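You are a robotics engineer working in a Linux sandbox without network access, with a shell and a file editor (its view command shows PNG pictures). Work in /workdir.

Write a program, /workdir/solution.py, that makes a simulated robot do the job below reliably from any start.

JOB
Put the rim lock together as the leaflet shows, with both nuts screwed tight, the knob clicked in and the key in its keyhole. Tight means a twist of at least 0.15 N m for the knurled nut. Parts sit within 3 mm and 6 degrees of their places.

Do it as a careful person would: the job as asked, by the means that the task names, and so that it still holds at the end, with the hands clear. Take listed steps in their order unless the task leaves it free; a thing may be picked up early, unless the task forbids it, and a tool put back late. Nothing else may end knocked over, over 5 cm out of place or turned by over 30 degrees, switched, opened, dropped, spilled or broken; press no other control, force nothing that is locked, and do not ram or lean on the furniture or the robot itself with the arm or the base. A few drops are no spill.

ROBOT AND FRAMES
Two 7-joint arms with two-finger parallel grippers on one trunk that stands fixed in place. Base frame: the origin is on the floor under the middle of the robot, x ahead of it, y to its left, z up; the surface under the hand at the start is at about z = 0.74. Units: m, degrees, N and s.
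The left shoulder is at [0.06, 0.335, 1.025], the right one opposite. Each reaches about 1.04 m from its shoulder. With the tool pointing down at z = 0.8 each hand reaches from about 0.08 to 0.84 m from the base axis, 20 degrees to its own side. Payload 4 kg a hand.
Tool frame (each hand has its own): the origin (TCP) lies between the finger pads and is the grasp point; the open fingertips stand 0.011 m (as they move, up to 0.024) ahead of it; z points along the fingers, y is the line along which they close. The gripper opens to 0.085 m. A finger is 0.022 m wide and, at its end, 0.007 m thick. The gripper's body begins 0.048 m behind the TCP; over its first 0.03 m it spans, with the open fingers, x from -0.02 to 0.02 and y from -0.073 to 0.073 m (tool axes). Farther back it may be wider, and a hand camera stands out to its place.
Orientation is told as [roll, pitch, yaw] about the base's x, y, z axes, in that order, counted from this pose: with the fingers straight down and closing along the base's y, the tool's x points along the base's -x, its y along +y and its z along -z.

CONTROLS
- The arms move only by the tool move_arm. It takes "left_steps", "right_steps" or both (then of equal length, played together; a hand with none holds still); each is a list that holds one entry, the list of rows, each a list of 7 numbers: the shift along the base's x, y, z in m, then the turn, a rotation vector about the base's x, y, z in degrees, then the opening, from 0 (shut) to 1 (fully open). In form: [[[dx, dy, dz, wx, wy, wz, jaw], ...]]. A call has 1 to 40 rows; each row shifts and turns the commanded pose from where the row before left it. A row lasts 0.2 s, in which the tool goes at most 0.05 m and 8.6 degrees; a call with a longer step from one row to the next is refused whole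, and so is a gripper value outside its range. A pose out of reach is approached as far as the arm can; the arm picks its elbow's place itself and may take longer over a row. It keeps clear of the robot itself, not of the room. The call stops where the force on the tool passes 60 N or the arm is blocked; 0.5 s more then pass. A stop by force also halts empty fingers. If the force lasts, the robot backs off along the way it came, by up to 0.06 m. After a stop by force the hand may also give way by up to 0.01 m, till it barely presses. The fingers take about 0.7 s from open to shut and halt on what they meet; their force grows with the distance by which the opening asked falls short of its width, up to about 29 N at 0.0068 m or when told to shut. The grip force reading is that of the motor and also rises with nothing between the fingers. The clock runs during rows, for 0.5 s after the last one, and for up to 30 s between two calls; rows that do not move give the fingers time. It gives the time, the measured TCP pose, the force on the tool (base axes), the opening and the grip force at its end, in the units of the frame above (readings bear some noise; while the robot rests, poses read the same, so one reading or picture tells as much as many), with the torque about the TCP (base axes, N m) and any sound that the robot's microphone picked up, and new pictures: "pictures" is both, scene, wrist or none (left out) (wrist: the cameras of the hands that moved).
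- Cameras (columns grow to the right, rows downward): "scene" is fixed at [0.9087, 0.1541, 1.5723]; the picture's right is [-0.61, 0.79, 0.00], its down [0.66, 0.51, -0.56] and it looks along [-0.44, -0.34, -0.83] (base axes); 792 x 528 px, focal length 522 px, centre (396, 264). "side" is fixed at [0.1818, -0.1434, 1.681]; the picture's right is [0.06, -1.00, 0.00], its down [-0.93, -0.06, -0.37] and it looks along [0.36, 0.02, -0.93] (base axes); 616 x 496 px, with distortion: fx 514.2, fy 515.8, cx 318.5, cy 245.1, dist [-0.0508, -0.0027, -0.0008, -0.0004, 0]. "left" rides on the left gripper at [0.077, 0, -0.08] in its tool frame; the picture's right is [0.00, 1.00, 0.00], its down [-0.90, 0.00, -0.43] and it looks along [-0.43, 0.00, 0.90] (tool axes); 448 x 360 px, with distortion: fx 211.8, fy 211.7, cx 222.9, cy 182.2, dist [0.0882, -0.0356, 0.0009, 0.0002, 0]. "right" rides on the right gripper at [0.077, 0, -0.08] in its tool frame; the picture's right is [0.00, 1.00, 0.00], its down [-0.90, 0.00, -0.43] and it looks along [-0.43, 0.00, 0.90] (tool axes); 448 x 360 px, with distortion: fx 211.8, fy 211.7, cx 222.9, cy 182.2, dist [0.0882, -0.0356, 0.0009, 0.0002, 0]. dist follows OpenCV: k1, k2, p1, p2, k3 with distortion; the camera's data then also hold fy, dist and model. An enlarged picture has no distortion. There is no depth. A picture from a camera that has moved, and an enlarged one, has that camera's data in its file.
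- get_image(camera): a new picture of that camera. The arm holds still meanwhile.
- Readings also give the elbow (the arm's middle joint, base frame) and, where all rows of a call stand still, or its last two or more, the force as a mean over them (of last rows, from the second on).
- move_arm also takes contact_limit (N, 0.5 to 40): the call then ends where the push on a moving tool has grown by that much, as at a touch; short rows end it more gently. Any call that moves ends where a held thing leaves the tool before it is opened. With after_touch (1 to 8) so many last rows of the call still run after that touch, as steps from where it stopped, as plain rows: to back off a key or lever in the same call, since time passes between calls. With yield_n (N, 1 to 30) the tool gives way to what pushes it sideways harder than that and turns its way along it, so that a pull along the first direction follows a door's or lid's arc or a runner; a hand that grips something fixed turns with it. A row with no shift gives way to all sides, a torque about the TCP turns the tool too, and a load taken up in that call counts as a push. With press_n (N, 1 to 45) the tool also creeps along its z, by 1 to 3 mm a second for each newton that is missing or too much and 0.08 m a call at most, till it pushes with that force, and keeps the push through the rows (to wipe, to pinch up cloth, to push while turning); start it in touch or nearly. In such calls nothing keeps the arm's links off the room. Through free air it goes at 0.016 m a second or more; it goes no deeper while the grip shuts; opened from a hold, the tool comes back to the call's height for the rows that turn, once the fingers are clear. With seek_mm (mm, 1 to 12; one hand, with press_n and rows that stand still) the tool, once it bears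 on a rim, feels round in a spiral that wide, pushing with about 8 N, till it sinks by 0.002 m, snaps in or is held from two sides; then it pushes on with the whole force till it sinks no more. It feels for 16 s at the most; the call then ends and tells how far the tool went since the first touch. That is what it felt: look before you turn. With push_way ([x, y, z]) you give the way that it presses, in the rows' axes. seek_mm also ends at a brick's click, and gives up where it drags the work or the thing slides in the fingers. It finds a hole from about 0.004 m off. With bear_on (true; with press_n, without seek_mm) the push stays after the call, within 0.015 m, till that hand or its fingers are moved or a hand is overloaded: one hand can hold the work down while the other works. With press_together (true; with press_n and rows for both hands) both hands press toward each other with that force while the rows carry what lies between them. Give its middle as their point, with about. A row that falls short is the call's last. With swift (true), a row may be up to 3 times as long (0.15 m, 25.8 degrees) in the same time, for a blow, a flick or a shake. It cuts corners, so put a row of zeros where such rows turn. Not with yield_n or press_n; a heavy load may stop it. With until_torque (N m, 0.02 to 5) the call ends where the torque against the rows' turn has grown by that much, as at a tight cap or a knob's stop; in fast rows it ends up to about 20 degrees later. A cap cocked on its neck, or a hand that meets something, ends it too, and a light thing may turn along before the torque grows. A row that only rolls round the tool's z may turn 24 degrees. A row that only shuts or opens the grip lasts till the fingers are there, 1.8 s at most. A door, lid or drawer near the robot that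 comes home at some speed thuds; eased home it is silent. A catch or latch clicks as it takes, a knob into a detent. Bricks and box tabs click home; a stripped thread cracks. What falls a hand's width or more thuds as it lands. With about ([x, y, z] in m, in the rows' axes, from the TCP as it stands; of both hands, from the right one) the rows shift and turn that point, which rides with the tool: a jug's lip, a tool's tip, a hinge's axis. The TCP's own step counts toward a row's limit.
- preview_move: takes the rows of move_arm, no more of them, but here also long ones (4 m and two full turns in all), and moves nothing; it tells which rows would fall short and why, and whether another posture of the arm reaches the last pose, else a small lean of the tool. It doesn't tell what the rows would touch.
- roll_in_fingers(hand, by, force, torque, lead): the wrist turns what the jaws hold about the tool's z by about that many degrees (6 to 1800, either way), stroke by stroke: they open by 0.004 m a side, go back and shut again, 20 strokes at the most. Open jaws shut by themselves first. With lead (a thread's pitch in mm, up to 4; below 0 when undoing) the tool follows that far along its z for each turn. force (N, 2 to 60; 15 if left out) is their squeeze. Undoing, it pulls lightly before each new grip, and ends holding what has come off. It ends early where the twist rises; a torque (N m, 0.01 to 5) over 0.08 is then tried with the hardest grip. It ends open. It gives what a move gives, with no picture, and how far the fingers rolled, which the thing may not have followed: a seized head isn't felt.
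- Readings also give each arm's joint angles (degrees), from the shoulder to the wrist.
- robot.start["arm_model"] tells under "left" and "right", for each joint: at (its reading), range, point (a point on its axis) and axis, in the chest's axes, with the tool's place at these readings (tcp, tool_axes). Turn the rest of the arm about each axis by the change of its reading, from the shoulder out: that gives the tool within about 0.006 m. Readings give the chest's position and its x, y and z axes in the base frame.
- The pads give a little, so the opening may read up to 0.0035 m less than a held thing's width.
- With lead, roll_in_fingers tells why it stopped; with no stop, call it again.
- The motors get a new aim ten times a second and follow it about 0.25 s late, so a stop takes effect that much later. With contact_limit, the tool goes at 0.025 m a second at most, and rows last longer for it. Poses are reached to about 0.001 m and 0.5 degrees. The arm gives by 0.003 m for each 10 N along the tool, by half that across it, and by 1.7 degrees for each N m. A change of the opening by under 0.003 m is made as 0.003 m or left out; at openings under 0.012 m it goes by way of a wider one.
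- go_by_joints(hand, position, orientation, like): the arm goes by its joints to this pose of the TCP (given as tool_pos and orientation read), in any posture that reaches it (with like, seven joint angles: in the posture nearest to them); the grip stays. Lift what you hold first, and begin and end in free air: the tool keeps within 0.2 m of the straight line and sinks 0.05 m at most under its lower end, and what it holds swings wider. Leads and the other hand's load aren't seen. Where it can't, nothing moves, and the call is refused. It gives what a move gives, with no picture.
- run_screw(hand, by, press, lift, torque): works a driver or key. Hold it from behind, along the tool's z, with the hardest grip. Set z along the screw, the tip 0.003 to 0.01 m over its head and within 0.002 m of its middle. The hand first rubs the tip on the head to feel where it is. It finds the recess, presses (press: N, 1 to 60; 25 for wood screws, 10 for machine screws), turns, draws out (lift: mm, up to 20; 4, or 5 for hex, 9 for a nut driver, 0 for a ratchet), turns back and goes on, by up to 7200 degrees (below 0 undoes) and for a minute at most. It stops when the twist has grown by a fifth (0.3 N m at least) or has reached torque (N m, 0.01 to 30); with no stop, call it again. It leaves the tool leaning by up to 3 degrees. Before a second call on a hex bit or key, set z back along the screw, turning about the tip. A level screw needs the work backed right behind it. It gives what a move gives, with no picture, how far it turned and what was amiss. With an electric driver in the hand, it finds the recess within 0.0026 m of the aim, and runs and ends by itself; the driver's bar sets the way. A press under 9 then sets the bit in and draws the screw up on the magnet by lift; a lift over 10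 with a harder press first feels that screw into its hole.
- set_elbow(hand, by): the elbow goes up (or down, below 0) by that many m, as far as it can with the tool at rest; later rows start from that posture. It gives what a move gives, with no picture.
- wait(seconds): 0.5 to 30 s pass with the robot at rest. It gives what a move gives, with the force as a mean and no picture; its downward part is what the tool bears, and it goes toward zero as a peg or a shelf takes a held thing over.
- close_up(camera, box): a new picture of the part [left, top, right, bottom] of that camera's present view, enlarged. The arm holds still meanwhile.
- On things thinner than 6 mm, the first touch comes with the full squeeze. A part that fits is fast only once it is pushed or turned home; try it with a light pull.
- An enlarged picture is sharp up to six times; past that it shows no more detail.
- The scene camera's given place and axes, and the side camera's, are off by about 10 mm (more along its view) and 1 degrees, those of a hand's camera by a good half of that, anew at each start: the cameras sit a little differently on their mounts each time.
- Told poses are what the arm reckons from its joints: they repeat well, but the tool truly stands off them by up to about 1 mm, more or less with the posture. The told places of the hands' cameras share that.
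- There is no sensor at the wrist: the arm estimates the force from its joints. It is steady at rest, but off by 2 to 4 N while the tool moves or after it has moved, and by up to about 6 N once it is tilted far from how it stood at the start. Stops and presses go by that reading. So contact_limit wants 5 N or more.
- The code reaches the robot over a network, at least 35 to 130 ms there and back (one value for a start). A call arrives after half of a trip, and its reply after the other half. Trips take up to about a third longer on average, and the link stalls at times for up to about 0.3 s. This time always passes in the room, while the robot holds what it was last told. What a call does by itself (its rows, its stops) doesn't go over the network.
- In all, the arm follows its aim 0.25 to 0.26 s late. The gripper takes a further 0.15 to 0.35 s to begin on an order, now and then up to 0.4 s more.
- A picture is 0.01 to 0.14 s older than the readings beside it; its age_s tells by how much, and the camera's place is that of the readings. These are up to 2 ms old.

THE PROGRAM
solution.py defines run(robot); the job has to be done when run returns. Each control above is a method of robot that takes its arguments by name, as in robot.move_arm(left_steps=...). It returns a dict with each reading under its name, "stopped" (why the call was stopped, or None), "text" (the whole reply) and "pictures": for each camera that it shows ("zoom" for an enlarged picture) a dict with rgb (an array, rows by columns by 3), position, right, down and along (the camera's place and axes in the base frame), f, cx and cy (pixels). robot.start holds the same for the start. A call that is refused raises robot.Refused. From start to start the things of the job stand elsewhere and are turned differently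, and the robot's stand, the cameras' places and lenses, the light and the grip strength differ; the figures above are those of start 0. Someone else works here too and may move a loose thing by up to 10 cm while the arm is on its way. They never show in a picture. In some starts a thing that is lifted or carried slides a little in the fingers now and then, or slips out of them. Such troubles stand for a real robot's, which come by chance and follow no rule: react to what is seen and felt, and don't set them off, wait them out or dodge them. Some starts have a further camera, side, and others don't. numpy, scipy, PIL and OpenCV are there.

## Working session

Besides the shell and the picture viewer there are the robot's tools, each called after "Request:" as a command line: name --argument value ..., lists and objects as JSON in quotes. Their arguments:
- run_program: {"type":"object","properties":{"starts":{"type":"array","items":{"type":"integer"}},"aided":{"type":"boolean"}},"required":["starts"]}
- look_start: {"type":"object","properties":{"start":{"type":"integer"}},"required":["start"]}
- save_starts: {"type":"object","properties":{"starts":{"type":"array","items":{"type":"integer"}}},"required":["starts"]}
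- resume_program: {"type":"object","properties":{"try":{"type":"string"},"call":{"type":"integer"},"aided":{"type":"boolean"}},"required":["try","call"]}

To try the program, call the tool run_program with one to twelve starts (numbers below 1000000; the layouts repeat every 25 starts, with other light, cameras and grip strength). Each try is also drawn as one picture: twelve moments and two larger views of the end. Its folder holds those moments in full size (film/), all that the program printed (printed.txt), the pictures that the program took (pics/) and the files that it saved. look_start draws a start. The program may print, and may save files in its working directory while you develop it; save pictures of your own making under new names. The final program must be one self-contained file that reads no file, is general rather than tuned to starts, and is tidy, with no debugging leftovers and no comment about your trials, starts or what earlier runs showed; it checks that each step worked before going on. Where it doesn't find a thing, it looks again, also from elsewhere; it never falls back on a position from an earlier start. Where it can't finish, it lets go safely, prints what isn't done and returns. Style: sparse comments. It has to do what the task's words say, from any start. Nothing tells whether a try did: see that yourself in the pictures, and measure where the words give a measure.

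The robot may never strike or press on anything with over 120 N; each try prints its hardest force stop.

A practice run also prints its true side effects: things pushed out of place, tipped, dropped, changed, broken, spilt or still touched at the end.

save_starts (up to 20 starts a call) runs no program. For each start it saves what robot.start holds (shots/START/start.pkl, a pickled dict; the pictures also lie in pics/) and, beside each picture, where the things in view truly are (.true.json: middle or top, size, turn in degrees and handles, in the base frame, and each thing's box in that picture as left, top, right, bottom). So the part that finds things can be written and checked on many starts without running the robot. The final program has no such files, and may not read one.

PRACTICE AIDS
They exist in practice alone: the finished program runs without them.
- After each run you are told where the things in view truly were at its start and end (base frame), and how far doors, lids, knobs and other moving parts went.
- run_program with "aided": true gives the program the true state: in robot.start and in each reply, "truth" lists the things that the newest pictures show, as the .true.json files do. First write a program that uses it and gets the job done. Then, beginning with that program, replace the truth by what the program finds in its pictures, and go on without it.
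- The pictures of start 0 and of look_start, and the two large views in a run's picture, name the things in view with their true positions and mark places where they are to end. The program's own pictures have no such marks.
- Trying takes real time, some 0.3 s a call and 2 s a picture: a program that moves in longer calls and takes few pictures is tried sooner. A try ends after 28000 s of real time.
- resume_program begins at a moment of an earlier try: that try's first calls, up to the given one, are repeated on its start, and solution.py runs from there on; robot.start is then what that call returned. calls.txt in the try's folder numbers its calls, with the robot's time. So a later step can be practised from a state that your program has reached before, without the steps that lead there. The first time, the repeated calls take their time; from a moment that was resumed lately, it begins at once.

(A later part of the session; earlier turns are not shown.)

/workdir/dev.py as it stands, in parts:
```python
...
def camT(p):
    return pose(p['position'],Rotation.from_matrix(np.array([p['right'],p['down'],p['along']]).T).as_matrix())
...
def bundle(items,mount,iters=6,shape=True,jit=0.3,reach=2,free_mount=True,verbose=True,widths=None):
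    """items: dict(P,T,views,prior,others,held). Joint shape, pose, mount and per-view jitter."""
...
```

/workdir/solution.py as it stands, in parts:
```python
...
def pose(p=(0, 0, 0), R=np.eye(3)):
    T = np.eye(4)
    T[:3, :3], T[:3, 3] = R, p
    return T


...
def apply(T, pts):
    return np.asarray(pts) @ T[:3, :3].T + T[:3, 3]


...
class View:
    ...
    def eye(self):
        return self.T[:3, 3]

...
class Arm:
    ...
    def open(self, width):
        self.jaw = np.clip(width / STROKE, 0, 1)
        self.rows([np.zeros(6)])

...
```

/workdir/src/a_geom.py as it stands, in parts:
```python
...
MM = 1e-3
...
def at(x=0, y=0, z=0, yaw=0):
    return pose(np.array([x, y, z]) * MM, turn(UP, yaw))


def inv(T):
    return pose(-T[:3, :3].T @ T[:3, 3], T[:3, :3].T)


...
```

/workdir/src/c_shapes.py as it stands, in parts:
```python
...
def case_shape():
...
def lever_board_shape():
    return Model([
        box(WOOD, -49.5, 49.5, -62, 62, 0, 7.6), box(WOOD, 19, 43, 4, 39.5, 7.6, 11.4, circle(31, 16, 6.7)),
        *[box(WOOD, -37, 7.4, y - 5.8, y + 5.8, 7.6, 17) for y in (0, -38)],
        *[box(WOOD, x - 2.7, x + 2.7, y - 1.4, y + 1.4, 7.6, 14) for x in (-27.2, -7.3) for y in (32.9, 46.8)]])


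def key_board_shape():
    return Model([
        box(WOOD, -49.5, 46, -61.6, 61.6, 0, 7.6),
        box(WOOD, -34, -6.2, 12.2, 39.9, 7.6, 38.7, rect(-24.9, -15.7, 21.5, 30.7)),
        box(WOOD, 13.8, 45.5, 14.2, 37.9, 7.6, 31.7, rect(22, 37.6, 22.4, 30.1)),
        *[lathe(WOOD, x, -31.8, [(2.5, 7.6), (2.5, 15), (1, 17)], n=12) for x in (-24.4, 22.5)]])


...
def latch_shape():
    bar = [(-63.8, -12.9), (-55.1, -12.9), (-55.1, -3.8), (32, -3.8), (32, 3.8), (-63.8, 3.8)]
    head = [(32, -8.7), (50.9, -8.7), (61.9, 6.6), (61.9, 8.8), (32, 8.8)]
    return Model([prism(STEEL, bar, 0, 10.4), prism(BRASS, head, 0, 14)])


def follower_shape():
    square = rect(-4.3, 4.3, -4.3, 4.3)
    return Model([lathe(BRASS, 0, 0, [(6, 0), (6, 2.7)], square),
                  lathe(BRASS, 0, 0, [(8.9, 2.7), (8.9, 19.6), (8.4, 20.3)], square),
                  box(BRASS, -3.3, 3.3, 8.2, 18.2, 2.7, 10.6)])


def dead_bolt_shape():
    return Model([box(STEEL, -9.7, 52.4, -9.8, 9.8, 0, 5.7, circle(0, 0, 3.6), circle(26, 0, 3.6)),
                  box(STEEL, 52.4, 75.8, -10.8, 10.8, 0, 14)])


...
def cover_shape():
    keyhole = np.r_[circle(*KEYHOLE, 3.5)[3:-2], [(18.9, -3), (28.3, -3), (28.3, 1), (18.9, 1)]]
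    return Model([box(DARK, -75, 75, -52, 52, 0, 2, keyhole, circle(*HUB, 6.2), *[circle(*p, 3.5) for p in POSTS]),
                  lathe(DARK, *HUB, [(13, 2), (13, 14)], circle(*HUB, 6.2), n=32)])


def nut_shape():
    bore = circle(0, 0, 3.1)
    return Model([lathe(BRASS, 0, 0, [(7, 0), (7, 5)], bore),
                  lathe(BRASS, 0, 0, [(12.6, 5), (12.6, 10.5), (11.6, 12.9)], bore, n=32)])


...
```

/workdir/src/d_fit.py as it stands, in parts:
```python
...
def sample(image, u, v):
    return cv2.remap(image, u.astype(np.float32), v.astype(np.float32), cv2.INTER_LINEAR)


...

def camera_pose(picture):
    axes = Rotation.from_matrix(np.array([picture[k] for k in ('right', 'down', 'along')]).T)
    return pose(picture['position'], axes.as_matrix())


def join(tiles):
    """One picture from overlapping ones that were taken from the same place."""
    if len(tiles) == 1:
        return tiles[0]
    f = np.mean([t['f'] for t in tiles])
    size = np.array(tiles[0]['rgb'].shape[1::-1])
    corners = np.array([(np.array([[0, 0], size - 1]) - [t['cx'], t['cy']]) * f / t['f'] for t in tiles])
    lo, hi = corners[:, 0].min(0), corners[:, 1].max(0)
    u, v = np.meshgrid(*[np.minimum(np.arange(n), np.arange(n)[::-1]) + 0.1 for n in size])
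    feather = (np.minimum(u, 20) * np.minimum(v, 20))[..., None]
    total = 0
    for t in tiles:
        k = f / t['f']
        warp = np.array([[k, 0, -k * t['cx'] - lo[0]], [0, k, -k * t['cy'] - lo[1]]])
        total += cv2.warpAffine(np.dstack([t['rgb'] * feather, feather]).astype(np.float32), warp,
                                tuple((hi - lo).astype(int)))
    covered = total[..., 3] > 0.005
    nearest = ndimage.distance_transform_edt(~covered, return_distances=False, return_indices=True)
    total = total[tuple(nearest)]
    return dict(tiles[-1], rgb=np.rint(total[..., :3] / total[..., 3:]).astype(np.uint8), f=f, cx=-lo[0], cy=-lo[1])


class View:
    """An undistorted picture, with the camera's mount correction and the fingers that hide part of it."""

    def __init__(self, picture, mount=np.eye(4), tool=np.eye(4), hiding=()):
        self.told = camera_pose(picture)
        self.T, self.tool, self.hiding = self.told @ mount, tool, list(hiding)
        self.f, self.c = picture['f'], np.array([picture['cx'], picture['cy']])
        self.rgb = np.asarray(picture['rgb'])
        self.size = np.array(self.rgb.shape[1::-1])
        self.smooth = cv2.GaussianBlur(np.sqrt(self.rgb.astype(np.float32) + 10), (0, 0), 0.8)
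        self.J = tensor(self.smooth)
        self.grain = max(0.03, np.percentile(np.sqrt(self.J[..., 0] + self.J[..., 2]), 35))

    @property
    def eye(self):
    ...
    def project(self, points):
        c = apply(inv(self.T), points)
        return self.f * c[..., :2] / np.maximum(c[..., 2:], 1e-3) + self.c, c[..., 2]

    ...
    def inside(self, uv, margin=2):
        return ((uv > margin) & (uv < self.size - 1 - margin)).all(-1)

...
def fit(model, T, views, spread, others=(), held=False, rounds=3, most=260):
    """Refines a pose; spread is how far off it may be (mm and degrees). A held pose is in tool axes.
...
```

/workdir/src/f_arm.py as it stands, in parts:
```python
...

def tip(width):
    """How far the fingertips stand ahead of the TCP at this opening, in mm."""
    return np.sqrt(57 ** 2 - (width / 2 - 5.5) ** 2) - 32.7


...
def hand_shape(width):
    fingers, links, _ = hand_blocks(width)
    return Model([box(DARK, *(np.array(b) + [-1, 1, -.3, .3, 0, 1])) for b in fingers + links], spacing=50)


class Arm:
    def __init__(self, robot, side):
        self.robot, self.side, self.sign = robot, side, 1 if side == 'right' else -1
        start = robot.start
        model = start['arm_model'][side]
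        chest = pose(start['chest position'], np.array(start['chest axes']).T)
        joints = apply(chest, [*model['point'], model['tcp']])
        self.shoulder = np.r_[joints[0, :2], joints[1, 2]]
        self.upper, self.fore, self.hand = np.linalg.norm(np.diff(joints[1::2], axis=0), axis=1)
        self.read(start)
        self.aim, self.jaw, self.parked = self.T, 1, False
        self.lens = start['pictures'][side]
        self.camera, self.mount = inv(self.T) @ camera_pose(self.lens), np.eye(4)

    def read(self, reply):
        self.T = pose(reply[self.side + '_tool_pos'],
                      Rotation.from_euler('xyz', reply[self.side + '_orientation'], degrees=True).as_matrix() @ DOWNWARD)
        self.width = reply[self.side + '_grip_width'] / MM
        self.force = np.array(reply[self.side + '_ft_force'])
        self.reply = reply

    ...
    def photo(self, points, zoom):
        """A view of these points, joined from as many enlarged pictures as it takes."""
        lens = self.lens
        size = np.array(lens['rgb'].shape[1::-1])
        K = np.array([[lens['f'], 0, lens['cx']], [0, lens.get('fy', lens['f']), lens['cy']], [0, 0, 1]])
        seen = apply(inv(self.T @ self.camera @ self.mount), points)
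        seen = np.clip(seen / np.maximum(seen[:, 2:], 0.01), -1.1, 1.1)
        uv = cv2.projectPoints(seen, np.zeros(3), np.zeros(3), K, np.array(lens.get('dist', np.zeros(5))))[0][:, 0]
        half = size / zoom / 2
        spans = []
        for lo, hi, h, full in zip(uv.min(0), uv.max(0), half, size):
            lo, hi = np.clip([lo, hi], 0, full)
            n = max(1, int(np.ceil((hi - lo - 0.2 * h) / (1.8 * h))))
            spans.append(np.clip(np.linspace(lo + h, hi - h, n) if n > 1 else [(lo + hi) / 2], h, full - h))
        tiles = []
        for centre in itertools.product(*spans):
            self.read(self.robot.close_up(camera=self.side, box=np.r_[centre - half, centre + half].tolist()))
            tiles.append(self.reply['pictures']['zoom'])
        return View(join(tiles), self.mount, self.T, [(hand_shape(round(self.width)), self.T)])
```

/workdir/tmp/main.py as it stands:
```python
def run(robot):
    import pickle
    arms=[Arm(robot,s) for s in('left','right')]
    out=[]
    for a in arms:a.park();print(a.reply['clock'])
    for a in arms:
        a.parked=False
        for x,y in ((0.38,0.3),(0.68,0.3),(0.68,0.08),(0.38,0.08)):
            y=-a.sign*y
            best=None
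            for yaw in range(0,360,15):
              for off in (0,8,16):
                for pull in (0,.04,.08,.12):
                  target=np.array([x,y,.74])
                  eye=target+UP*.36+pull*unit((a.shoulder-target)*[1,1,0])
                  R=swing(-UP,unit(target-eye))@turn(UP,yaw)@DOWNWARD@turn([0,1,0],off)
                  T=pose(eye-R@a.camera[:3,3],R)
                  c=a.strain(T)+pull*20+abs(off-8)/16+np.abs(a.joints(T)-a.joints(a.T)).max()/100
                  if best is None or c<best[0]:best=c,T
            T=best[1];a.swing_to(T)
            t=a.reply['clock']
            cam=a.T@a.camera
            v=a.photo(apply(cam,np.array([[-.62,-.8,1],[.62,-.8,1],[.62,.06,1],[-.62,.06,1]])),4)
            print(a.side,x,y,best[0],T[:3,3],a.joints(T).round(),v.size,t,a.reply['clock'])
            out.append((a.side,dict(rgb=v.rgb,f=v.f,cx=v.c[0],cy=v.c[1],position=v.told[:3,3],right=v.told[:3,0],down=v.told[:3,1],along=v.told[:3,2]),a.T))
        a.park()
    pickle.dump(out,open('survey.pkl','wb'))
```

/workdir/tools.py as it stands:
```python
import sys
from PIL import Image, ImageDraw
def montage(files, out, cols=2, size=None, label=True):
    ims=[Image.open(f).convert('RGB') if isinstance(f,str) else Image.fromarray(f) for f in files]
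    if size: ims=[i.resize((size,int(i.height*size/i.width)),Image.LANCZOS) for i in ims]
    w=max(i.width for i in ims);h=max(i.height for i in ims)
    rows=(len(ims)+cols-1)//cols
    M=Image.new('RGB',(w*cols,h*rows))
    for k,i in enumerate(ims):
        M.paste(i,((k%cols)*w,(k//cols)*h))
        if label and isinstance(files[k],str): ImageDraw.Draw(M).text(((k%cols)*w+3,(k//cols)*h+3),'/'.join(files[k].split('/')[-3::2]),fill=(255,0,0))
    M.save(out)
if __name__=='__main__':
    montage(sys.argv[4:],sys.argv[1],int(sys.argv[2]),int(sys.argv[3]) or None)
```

```bash
cd /workdir; cat > tmp/t.py <<'E'
from dev import *
np.set_printoptions(precision=2)
D=pickle.load(open('data/d005.pkl','rb'))
last=None
A=[];b=[]
for d in D[:85]:
    if last is not None and np.allclose(last,d[2]):continue
    last=d[2]
    T=pose(d[2],d[3]);C=camT(d[1])
    w=(C[:3,3]-apply(T,[.077,0,-.08]))*1e3
    A.append(np.c_[np.eye(3),C[:3,:3]]);b.append((C[:3,3]-T[:3,3])*1e3)
    print(d[0],d[2]*1e3,np.round(d[4]),w,T[:3,:3].T@w)
A=np.concatenate(A);b=np.concatenate(b);x=np.linalg.lstsq(A,b,rcond=None)[0];print(x,(A@x-b).reshape(-1,3).std(0))
E
./py tmp/t.py | awk 'NR%2==0'; ./py tmp/t.py | tail -1; grep -n "close_up\|zoom" runs/005_start0/solution.py | head; sed -n 1,12p runs/005_start0/calls.txt | cut -c1-250
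```

```text
latch [ 504.5 -353.2  852.4] [-3. 44. -0. 81.  1. 75.  2.] [ 0.28 -1.27  0.16] [ 0.21  1.27 -0.25]
latch [ 448.  -305.1  856.8] [ 20.  28.   7. 112.  16.  45.  64.] [ 0.4  -1.08  0.06] [-1.06  0.4   0.23]
spring [ 688.9 -183.8  861.8] [ 20.  42.   7.  85.   2.  32. -17.] [ 0.26 -1.18 -0.29] [0.13 1.18 0.37]
spring [ 688.5 -233.6  850.2] [  -5.   48.  -10.   75.  -14.   48. -113.] [ 0.48 -1.3  -0.17] [ 0.89 -1.07 -0.15]
spring [ 673.5 -147.2  851. ] [ 30.  49.  10.  72.  13.  52. 108.] [ 0.   -1.07  0.09] [-0.68 -0.82  0.15]
follower [ 568.5 -215.2  855.5] [ 10.  54.  -1.  60.  -3.  86. -10.] [ 0.21 -1.26 -0.19] [0.27 1.26 0.1 ]
follower [ 511.8 -167.3  859.8] [32. 39.  7. 89. 11. 59. 57.] [ 0.2  -1.38  0.06] [-1.35  0.2   0.3 ]
dead [ 392.  -192.1  863.4] [ 59.  17.  33. 138.  10.   8. -38.] [ 0.38 -0.92 -0.12] [0.31 0.91 0.25]
dead [ 419.7 -239.5  857.1] [ -5.  25.  -9. 119. -18.  37. -78.] [ 0.56 -0.82 -0.31] [ 0.87 -0.56  0.09]
dead [ 383.6 -161.1  857.3] [ 47.  22.  10. 122.  20.  34.  85.] [ 0.46 -1.05 -0.11] [-0.97 -0.51  0.37]
brass [576.3  51.3 878.2] [ 39.  50.   3.  60.   1.  66. -38.] [ 0.17 -1.26 -0.05] [0.17 1.26 0.06]
brass [569.4  69.  877.3] [38. 55. -1. 50.  1. 75. 52.] [ 0.47 -1.4  -0.1 ] [-1.4   0.47  0.1 ]
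blued [578.9  51.1 875.5] [ 50.  44.  12.  79.  10.  42. -49.] [ 0.28 -1.35 -0.32] [0.13 1.35 0.4 ]
blued [579.    1.7 864.4] [  22.   41.   -8.   86.   -9.   36. -142.] [ 0.38 -1.01 -0.14] [ 0.69 -0.83 -0.1 ]
blued [563.6  88.2 864.3] [52. 56.  9. 54. 14. 70. 88.] [ 0.1  -1.26 -0.14] [-0.79 -0.91  0.44]
cover [486.4   2.1 851.7] [ 30.  54.  -4.  60.  -8.  83. -31.] [-0.02 -1.    0.26] [-0.11  1.   -0.24]
cover [429.   49.8 857. ] [53. 48.  3. 70.  8. 73. 37.] [ 0.3  -1.08 -0.21] [-0.99  0.3   0.48]
key [ 605.1 -333.4  906.9] [ -1.  27.   0. 104.  -1.  27.   1.] [ 0.2  -1.03 -0.05] [0.17 1.03 0.12]
key [ 632.8 -285.5  900.6] [15. 45.  6. 69. 11. 70. 75.] [ 0.51 -1.08 -0.28] [-0.97  0.51  0.54]
nut [ 463.9 -121.3  862.8] [ 51.  25.  21. 121.  11.  17. -44.] [ 0.48 -1.17 -0.22] [0.36 1.17 0.38]
nut [ 492.2 -169.   856. ] [  5.  32.  -8. 104. -16.  42. -90.] [ 0.44 -0.72 -0.11] [ 0.72 -0.44 -0.08]
nut [455.3 -90.7 855.8] [ 46.  32.   8. 104.  15.  42.  89.] [ 0.34 -1.07 -0.01] [-0.92 -0.6   0.25]
knob [720.9   3.3 870.3] [ 36.  54.  10.  60.   7.  46. -36.] [ 0.16 -1.54 -0.32] [0.01 1.54 0.36]
knob [716.9 -19.3 866.8] [22. 48. -4. 76.  0. 27.  6.] [ 0.3  -1.2  -0.04] [-0.31  1.19 -0.13]
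lboard [617.5  35.2 870.5] [ 35.  54.   2.  52.   1.  69. -34.] [ 0.12 -1.02 -0.33] [0.09 1.02 0.33]
lboard [610.2  52.5 868.7] [34. 59. -1. 42.  0. 78. 55.] [ 0.8  -0.88 -0.1 ] [-0.88  0.8   0.1 ]
kboard [ 573.7 -300.1  907.1] [  7.  24.   4. 110.   0.  25.  -4.] [ 0.38 -0.8  -0.22] [0.27 0.8  0.34]
kboard [ 600.1 -232.7  893.1] [21. 43.  6. 73. 11. 69. 69.] [ 0.12 -1.38  0.09] [-1.36  0.12  0.27]
case [ 576.4 -124.9  871.8] [ 35.  33.  11. 102.   8.  26. -33.] [ 0.18 -1.12 -0.22] [0.08 1.12 0.27]
case [604.8 -77.7 865.2] [34. 54.  6. 56.  8. 78. 58.] [ 0.47 -0.88 -0.08] [-0.83  0.47  0.3 ]
[   0.23   -1.05   -0.14    0.07  -35.01 -105.31] [0.2  0.2  0.16]
[   0.23   -1.05   -0.14    0.07  -35.01 -105.31] [0.2  0.2  0.16]
33:def zoom(robot,cam,k,c=(224,180)):
35:    return robot.close_up(camera=cam,box=[c[0]-w,c[1]-h,c[0]+w,c[1]+h])
97:        r=zoom(robot,hand,k,(np.clip(u,224/k,448-224/k),np.clip(w,180/k,360-180/k)))
98:        D.append((name,r['pictures']['zoom'],arm.p.copy(),arm.R.copy(),arm.q))
1 10.9 s go_by_joints
2 16.9 s go_by_joints
3 22.1 s go_by_joints
4 22.2 s close_up
5 26.5 s go_by_joints
6 26.6 s close_up
7 30.5 s go_by_joints
8 30.6 s close_up
9 37.7 s go_by_joints
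10 37.8 s close_up
11 41.1 s go_by_joints
12 41.2 s close_up
```

```bash
cd /workdir; cat > tmp/t.py <<'E'
from dev import *
D=pickle.load(open('data/d005.pkl','rb'));M=np.load('data/mount0.npy')
X=np.array([inv(pose(d[2],d[3]))@camT(d[1]) for d in D[:85]])
N=pose([.077,0,-.08],Rotation.from_matrix(X[:,:3,:3]).mean().as_matrix());print(N)
class Fix:
    def __init__(s,m):s.m=m;s.x=s.x0=np.zeros(0)
    def model(s,x=None):return s.m
for mode in 'ab':
    items=[]
    for name,m,T in (('case',case_shape(),at(607,-140.7,740,-90)),('lboard',lever_board_shape(),at(607,35.3,740,-90)),('kboard',key_board_shape(),at(607,-306,740,-90)),
        ('nut',nut_shape(),at(492,-121,740)),('dead',dead_bolt_shape(),at(420,-192,740,-15)@at(-33)),('latch',latch_shape(),at(448,-353,740,67)@at(1,2)),('cover',cover_shape(),at(429,2,740,-94)),('follower',follower_shape(),at(512,-215,740,-131)@at(0,-4.6))):
        V=[]
        for d in D:
            if d[0]==name:
                v=View(d[1],M)
                if mode=='b':v.told=pose(d[2],d[3])@N;v.T=v.told@M
                V.append(v)
        T,s=fit(m,T,V,[2,2,1,1,1,2])
        items.append(dict(P=Fix(m),T=T,views=V,prior=[3,3,3,1,1,1],name=name))
    bundle(items,M,iters=5,shape=False,jit=0.5,widths=[4,3,2,1.3,1.3])
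E
./py tmp/t.py
```

```text
[[ 0.    -0.903 -0.43   0.077]
 [ 1.     0.    -0.     0.   ]
 [ 0.    -0.43   0.903 -0.08 ]
 [ 0.     0.     0.     1.   ]]
mount [ 1.418  2.195 -2.99   0.009  0.344  0.252] jit [0.115 0.166 0.151]
# case score 0.70 [ 607.098 -140.802  739.071] yaw -89.89 lean 0.22 weak []
# lboard score 0.53 [607.274  34.582 739.336] yaw -89.83 lean 0.51 weak []
# kboard score 0.66 [ 607.428 -305.647  739.751] yaw -89.86 lean 0.31 weak []
# nut score 0.88 [ 492.656 -121.708  739.847] yaw 1.60 lean 0.07 weak []
# dead score 0.72 [ 388.483 -184.979  738.983] yaw -14.70 lean 0.32 weak []
# latch score 0.77 [ 446.422 -352.197  739.952] yaw 67.37 lean 0.94 weak []
# cover score 0.83 [429.207   0.685 739.314] yaw -94.16 lean 0.10 weak []
# follower score 0.85 [ 508.196 -212.391  740.108] yaw -131.36 lean 0.17 weak []
mount [ 1.583  2.186 -2.961 -0.009  0.337  0.325] jit [0.166 0.232 0.165]
# case score 0.70 [ 607.149 -139.968  739.238] yaw -89.95 lean 0.14 weak []
# lboard score 0.53 [607.037  35.34  739.486] yaw -89.88 lean 0.36 weak []
# kboard score 0.66 [ 607.135 -304.779  739.805] yaw -89.96 lean 0.30 weak []
# nut score 0.88 [ 492.554 -120.851  739.956] yaw -0.31 lean 0.20 weak []
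# dead score 0.72 [ 388.312 -184.109  739.098] yaw -14.81 lean 0.28 weak []
# latch score 0.77 [ 446.148 -351.262  739.993] yaw 67.29 lean 0.93 weak []
# cover score 0.83 [429.211   1.713 739.454] yaw -94.24 lean 0.07 weak []
# follower score 0.85 [ 508.116 -211.479  740.247] yaw -131.48 lean 0.25 weak []
```

```bash
cd /workdir; python3 - <<'E'
s=open('/workdir/src/f_arm.py').read()
s=s.replace('''        tiles = []
        for centre in itertools.product(*spans):
            self.read(self.robot.close_up(camera=self.side, box=np.r_[centre - half, centre + half].tolist()))
            tiles.append(self.reply['pictures']['zoom'])
        return View(join(tiles), self.mount, self.T, [(hand_shape(round(self.width)), self.T)])
''','''        self.read(self.robot.wait(seconds=0.5))
        tiles = [self.robot.close_up(camera=self.side, box=np.r_[c - half, c + half].tolist())['pictures']['zoom']
                 for c in itertools.product(*spans)]
        return View(join(tiles), self.T, self.camera @ self.mount, self.width)
''')
s=s.replace('''        self.camera, self.mount = inv(self.T) @ camera_pose(self.lens), np.eye(4)
''','''        axes = Rotation.from_matrix(np.array([self.lens[k] for k in ('right', 'down', 'along')]).T)
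        self.camera = inv(self.T) @ pose(self.lens['position'], axes.as_matrix())
''').replace(' @ self.mount','')
i=s.index('def tip(');j=s.index('class Arm')
hand=s[i:j];s=s[:i]+s[j:]
open('/workdir/src/f_arm.py','w').write(s)
c=open('/workdir/src/c_shapes.py').read()
open('/workdir/src/c_shapes.py','w').write(c+hand)
s=open('/workdir/src/d_fit.py').read()
i=s.index('def camera_pose');j=s.index('def join')
s=s[:i]+s[j:]
s=s.replace('''    """An undistorted picture, with the camera's mount correction and the fingers that hide part of it."""

    def __init__(self, picture, mount=np.eye(4), tool=np.eye(4), hiding=()):
        self.told = camera_pose(picture)
        self.T, self.tool, self.hiding = self.told @ mount, tool, list(hiding)
''','''    """An undistorted picture from a hand's camera; the fingers hide part of it."""

    def __init__(self, picture, tool, camera, width):
        self.T, self.tool, self.hiding = tool @ camera, tool, [(hand_shape(round(width)), tool)]
''').replace("return dict(tiles[-1], rgb","return dict(rgb")
open('/workdir/src/d_fit.py','w').write(s)
s=open('/workdir/tmp/main.py').read()
s=s.replace("out.append((a.side,dict(rgb=v.rgb,f=v.f,cx=v.c[0],cy=v.c[1],position=v.told[:3,3],right=v.told[:3,0],down=v.told[:3,1],along=v.told[:3,2]),a.T))","out.append((a.side,dict(rgb=v.rgb,f=v.f,cx=v.c[0],cy=v.c[1]),a.T,a.camera,a.width))")
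open('/workdir/tmp/main.py','w').write(s)
E
./build tmp/main.py
```

```text
660 solution.py
```

Request:
run_program --starts '[5]'

```text
start 5: the program ran to its end; ended at 68 s after 92 calls; force stops 0; side effects: none; picture: runs/009_start5/film.png
truly, at the start (base frame, m): latch bolt middle [0.376, -0.252, 0.747], turned 138.0 degrees; latch spring middle [0.521, -0.111, 0.753], turned -129.0 degrees; follower middle [0.641, 0.072, 0.748], turned -88.0 degrees; dead bolt middle [0.378, -0.105, 0.747], turned -81.0 degrees; brass lever middle [0.519, 0.201, 0.759], turned -90.0 degrees; blued lever middle [0.557, 0.201, 0.759], turned -90.0 degrees; lock cover middle [0.404, 0.22, 0.747], turned -141.0 degrees; door key middle [0.583, -0.183, 0.784], turned -90.0 degrees; knurled nut middle [0.456, -0.096, 0.746], turned -50.0 degrees; knurled nut middle [0.612, 0.143, 0.754], turned -49.0 degrees; door knob middle [0.5, 0.031, 0.787], turned -100.0 degrees; oak peg middle [0.42, 0.333, 0.767], turned -90.0 degrees; door board middle [0.512, 0.37, 0.781], turned -90.0 degrees; oak peg middle [0.42, 0.371, 0.767], turned -90.0 degrees; door board middle [0.552, 0.37, 0.781], turned -90.0 degrees; oak peg middle [0.42, 0.409, 0.767], turned -90.0 degrees
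truly, at the end (base frame, m): latch bolt middle [0.376, -0.252, 0.747], turned 138.0 degrees; latch spring middle [0.521, -0.111, 0.753], turned -129.0 degrees; follower middle [0.641, 0.072, 0.748], turned -88.0 degrees; dead bolt middle [0.378, -0.105, 0.747], turned -81.0 degrees; brass lever middle [0.519, 0.201, 0.759], turned -90.0 degrees; blued lever middle [0.557, 0.201, 0.759], turned -90.0 degrees; lock cover middle [0.404, 0.22, 0.747], turned -141.0 degrees; door key middle [0.583, -0.183, 0.784], turned -90.0 degrees; knurled nut middle [0.456, -0.096, 0.746], turned -50.0 degrees; knurled nut middle [0.612, 0.143, 0.754], turned -49.0 degrees; door knob middle [0.5, 0.031, 0.787], turned -100.0 degrees; door stile middle [0.377, 0.69, 0.76], turned -90.0 degrees; oak peg middle [0.42, 0.409, 0.767], turned -90.0 degrees; door stile middle [0.437, 0.69, 0.76], turned -90.0 degrees; oak peg middle [0.42, 0.371, 0.767], turned -90.0 degrees; setting plate middle [0.494, -0.65, 0.761], turned -90.0 degrees
10.9
21.5
left 0.38 0.3 0.4717281514353276 [0.31547427 0.30013369 1.00873154] [  8. -10.  -0. 123.   1.  59.  -9.] [1102  754] 24.5 25.5
left 0.68 0.3 0.4915339365758708 [0.61547427 0.30013369 1.00873154] [ 3. 30.  0. 74.  1. 68. -4.] [1102  754] 29.2 30.2
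left 0.68 0.08 0.17024539599198119 [0.62418593 0.11237864 1.00873154] [20. 37.  0. 62. -1. 74. 10.] [1102  754] 32.5 33.5
left 0.38 0.08 0.4735095724582546 [0.36342865 0.14236167 1.00873154] [ 27.   5.   0. 109.  -7.  61.  52.] [1102  754] 37.1 38.1
right 0.38 -0.3 0.4737579794223935 [ 0.31368213 -0.29952703  1.00999441] [  8. -11.  -0. 123.   1.  59.  -9.] [1102  754] 47.7 48.8
right 0.68 -0.3 0.4869148078842255 [ 0.61368213 -0.29952703  1.00999441] [ 3. 29.  0. 75.  1. 68. -4.] [1102  754] 52.5 53.5
right 0.68 -0.08 0.17053427399723556 [ 0.62233056 -0.11274933  1.00999441] [20. 36.  0. 62. -1. 73. 10.] [1102  754] 55.7 56.7
right 0.38 -0.08 0.4714211499535348 [ 0.36237882 -0.14393573  1.00999441] [ 26.   5.   0. 109.  -7.  61.  52.] [1102  754] 60.3 61.4
```

```bash
cd /workdir; ./py - <<'E'
from dev import *
S=pickle.load(open(sorted(glob.glob('runs/*/survey.pkl'))[-1],'rb'))
montage([s[1]['rgb'] for s in S],'tmp/m.png',2,900)
E
```

```text
(no output)
```

View /workdir/tmp/m.png

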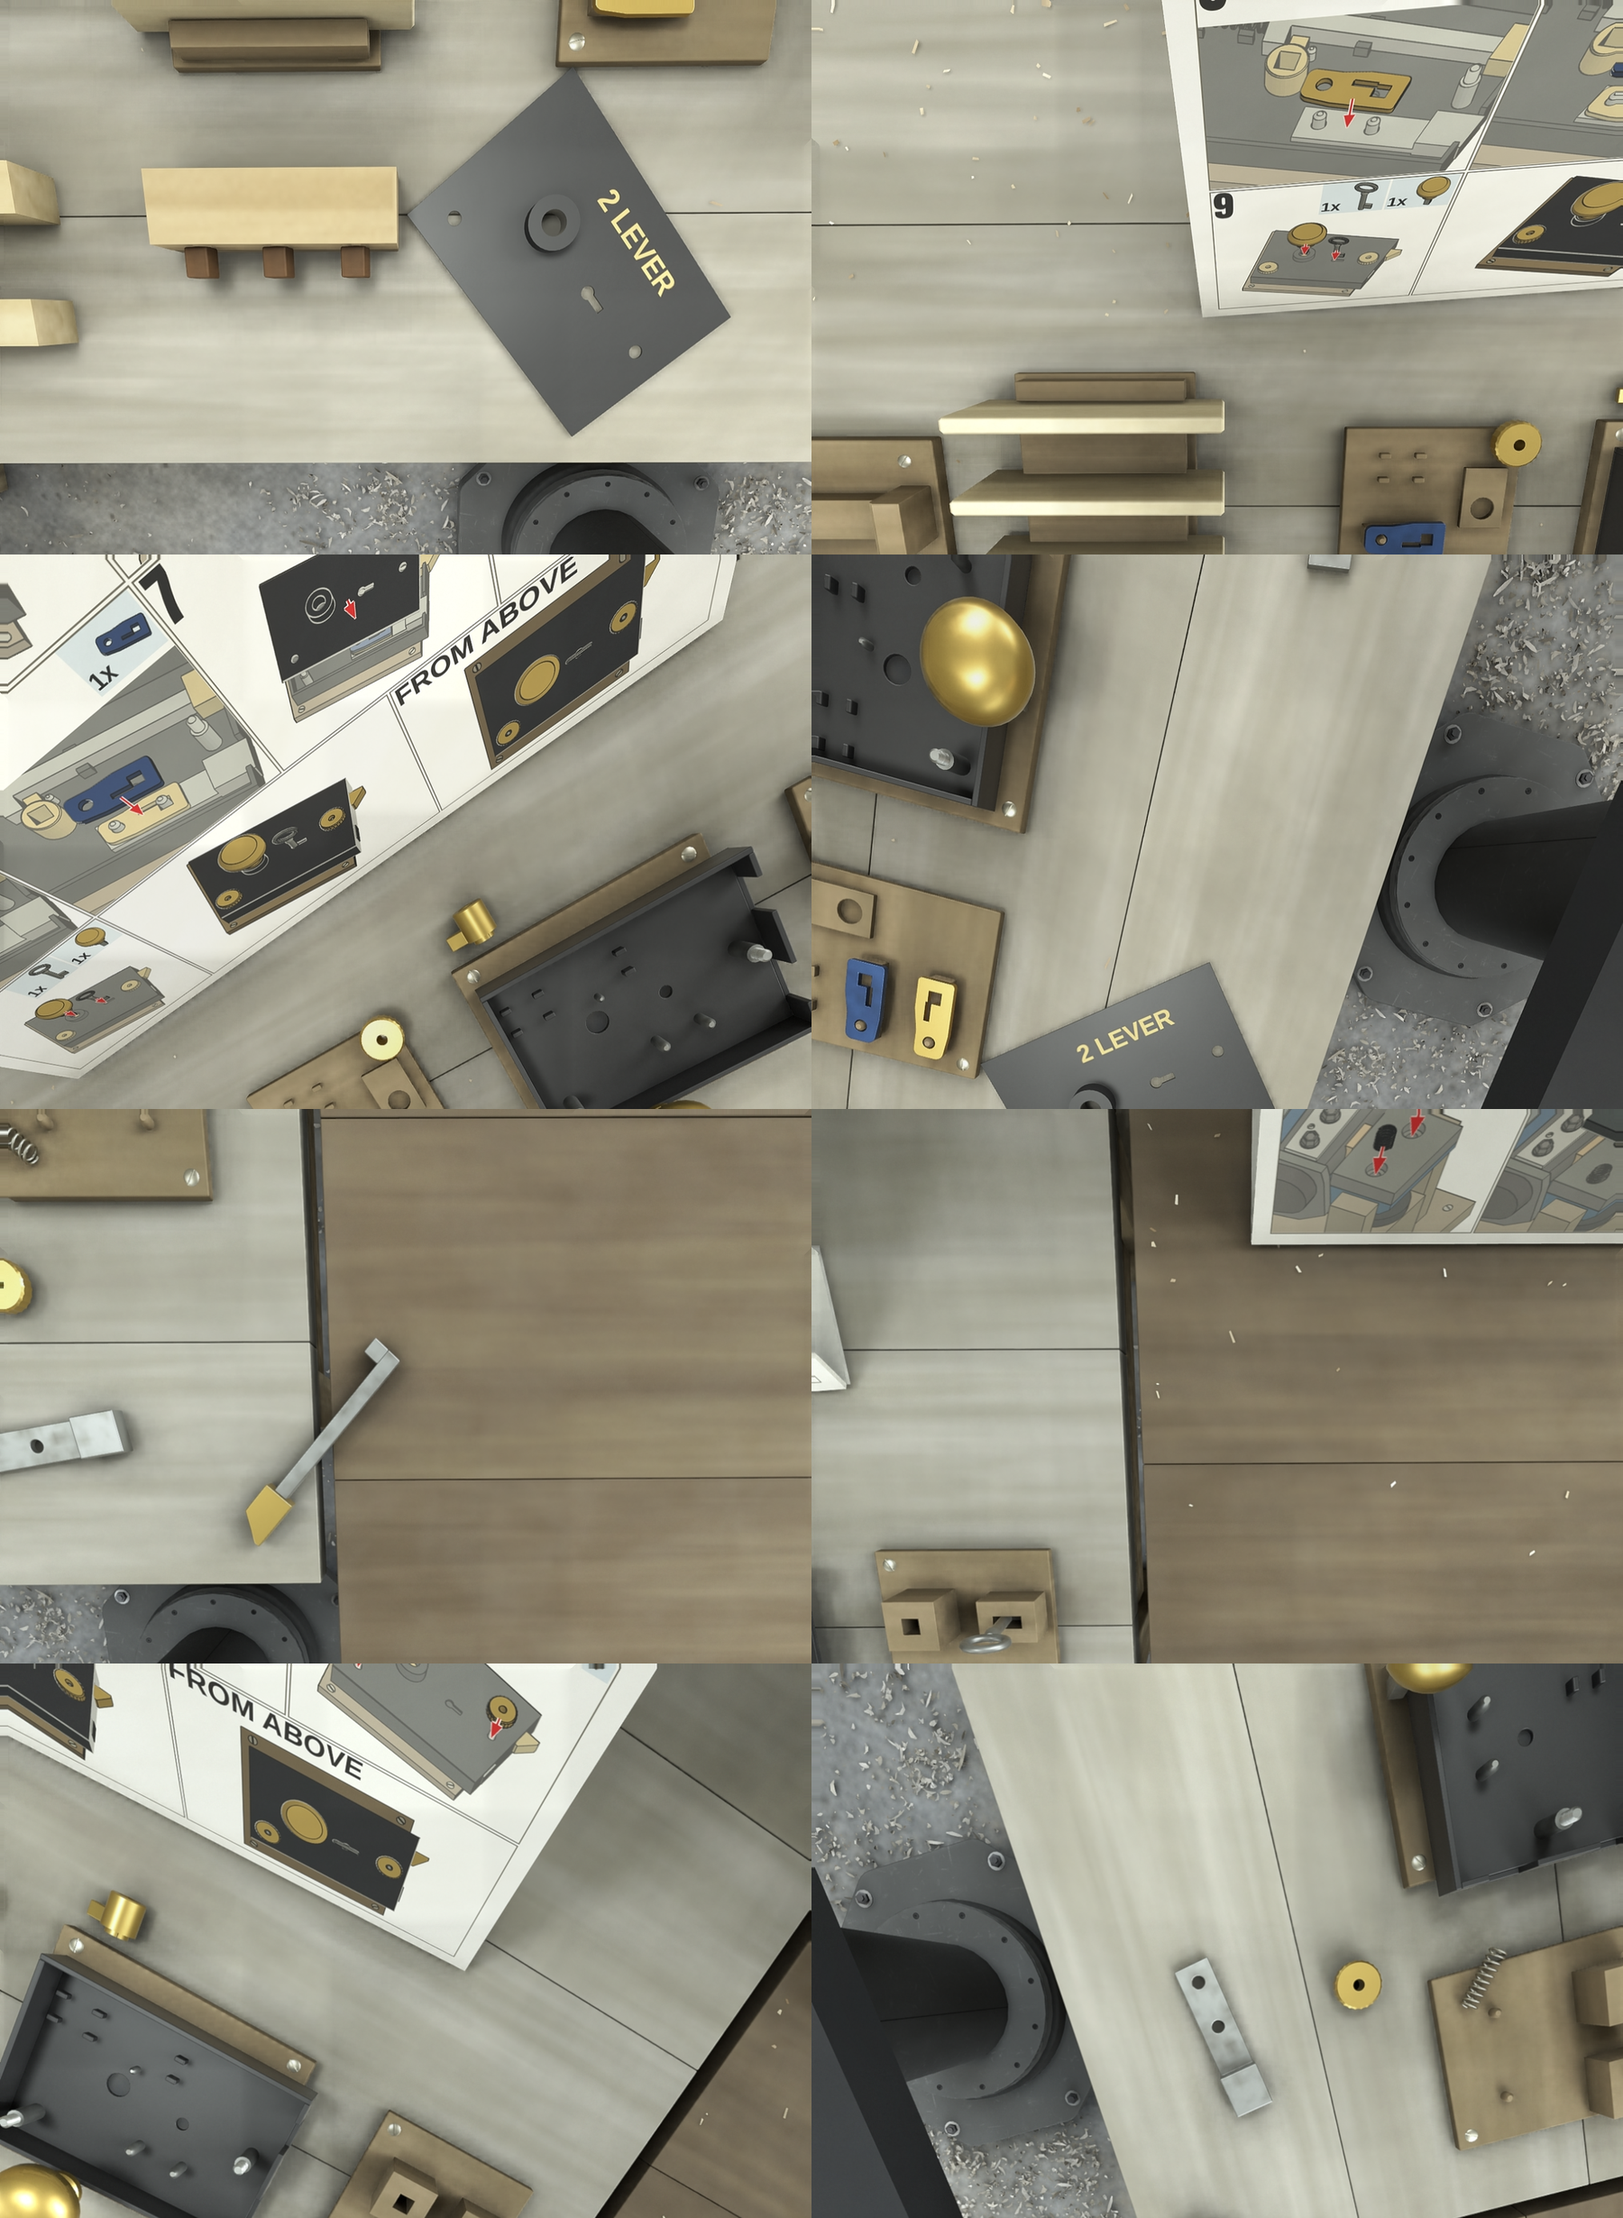

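```bash
cd /workdir; cat > tmp/t.py <<'E'
from dev import *
S=pickle.load(open('runs/009_start5/survey.pkl','rb'))
V=[View(*s[1:]) for s in S]
C=at(557,10,740,-90)
def mosaic(V,C,box,z,s=1.6):
    u0,u1,v0,v1=box
    U,W=np.meshgrid(np.arange(u0,u1,1/s),np.arange(v1,v0,-1/s))
    P=apply(C,np.dstack([U,W,z(W) if callable(z) else 0*U+z])*MM);best=np.full(U.shape,9.);im=np.zeros(U.shape+(3,),'u1')
    for v in V:
        uv,_=v.project(P);d=np.where(v.inside(uv),np.linalg.norm((P-v.eye)[...,:2],axis=-1),9)
        im[d<best]=sample(v.rgb,uv[...,0],uv[...,1])[d<best];best=np.minimum(best,d)
    for u in range(int(np.ceil(u0/50))*50,u1,50):cv2.line(im,(int((u-u0)*s),0),(int((u-u0)*s),9999),(255,0,0));cv2.putText(im,str(u),(int((u-u0)*s),12),0,.45,(255,0,0))
    for v in range(int(np.ceil(v0/50))*50,v1,50):cv2.line(im,(0,int((v1-v)*s)),(9999,int((v1-v)*s)),(255,0,0));cv2.putText(im,str(v),(0,int((v1-v)*s)),0,.45,(255,0,0))
    return im
montage([mosaic(V,C,(-520,560,-300,340),0)],'tmp/m.png',1)
# leaflet slope: agreement of the two arms' pictures
for v0 in (165,170,175,180,185,190):
  r=[]
  for k in (20,30,40,45,50,55,60,65,70):
    U,W=np.meshgrid(np.arange(-20,120,2),np.arange(195,260,1));P=apply(C,np.dstack([U,W,(W-v0)*np.tan(np.radians(k))])*MM)
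    a,b=[cv2.GaussianBlur(sample(v.rgb,*v.project(P)[0].transpose(2,0,1)).mean(2),(0,0),2) for v in (V[2],V[6])]
    r.append(np.corrcoef(a.ravel(),b.ravel())[0,1])
  print(v0,np.array(r))
E
./py tmp/t.py
```

```text
165 [0.237 0.244 0.284 0.293 0.304 0.303 0.277 0.187 0.023]
170 [0.246 0.251 0.279 0.298 0.314 0.322 0.317 0.276 0.172]
175 [0.239 0.255 0.281 0.303 0.32  0.334 0.344 0.333 0.281]
180 [0.235 0.258 0.279 0.305 0.327 0.344 0.363 0.374 0.36 ]
185 [0.238 0.26  0.285 0.304 0.328 0.356 0.378 0.399 0.407]
190 [0.239 0.261 0.284 0.303 0.332 0.36  0.387 0.419 0.44 ]
```

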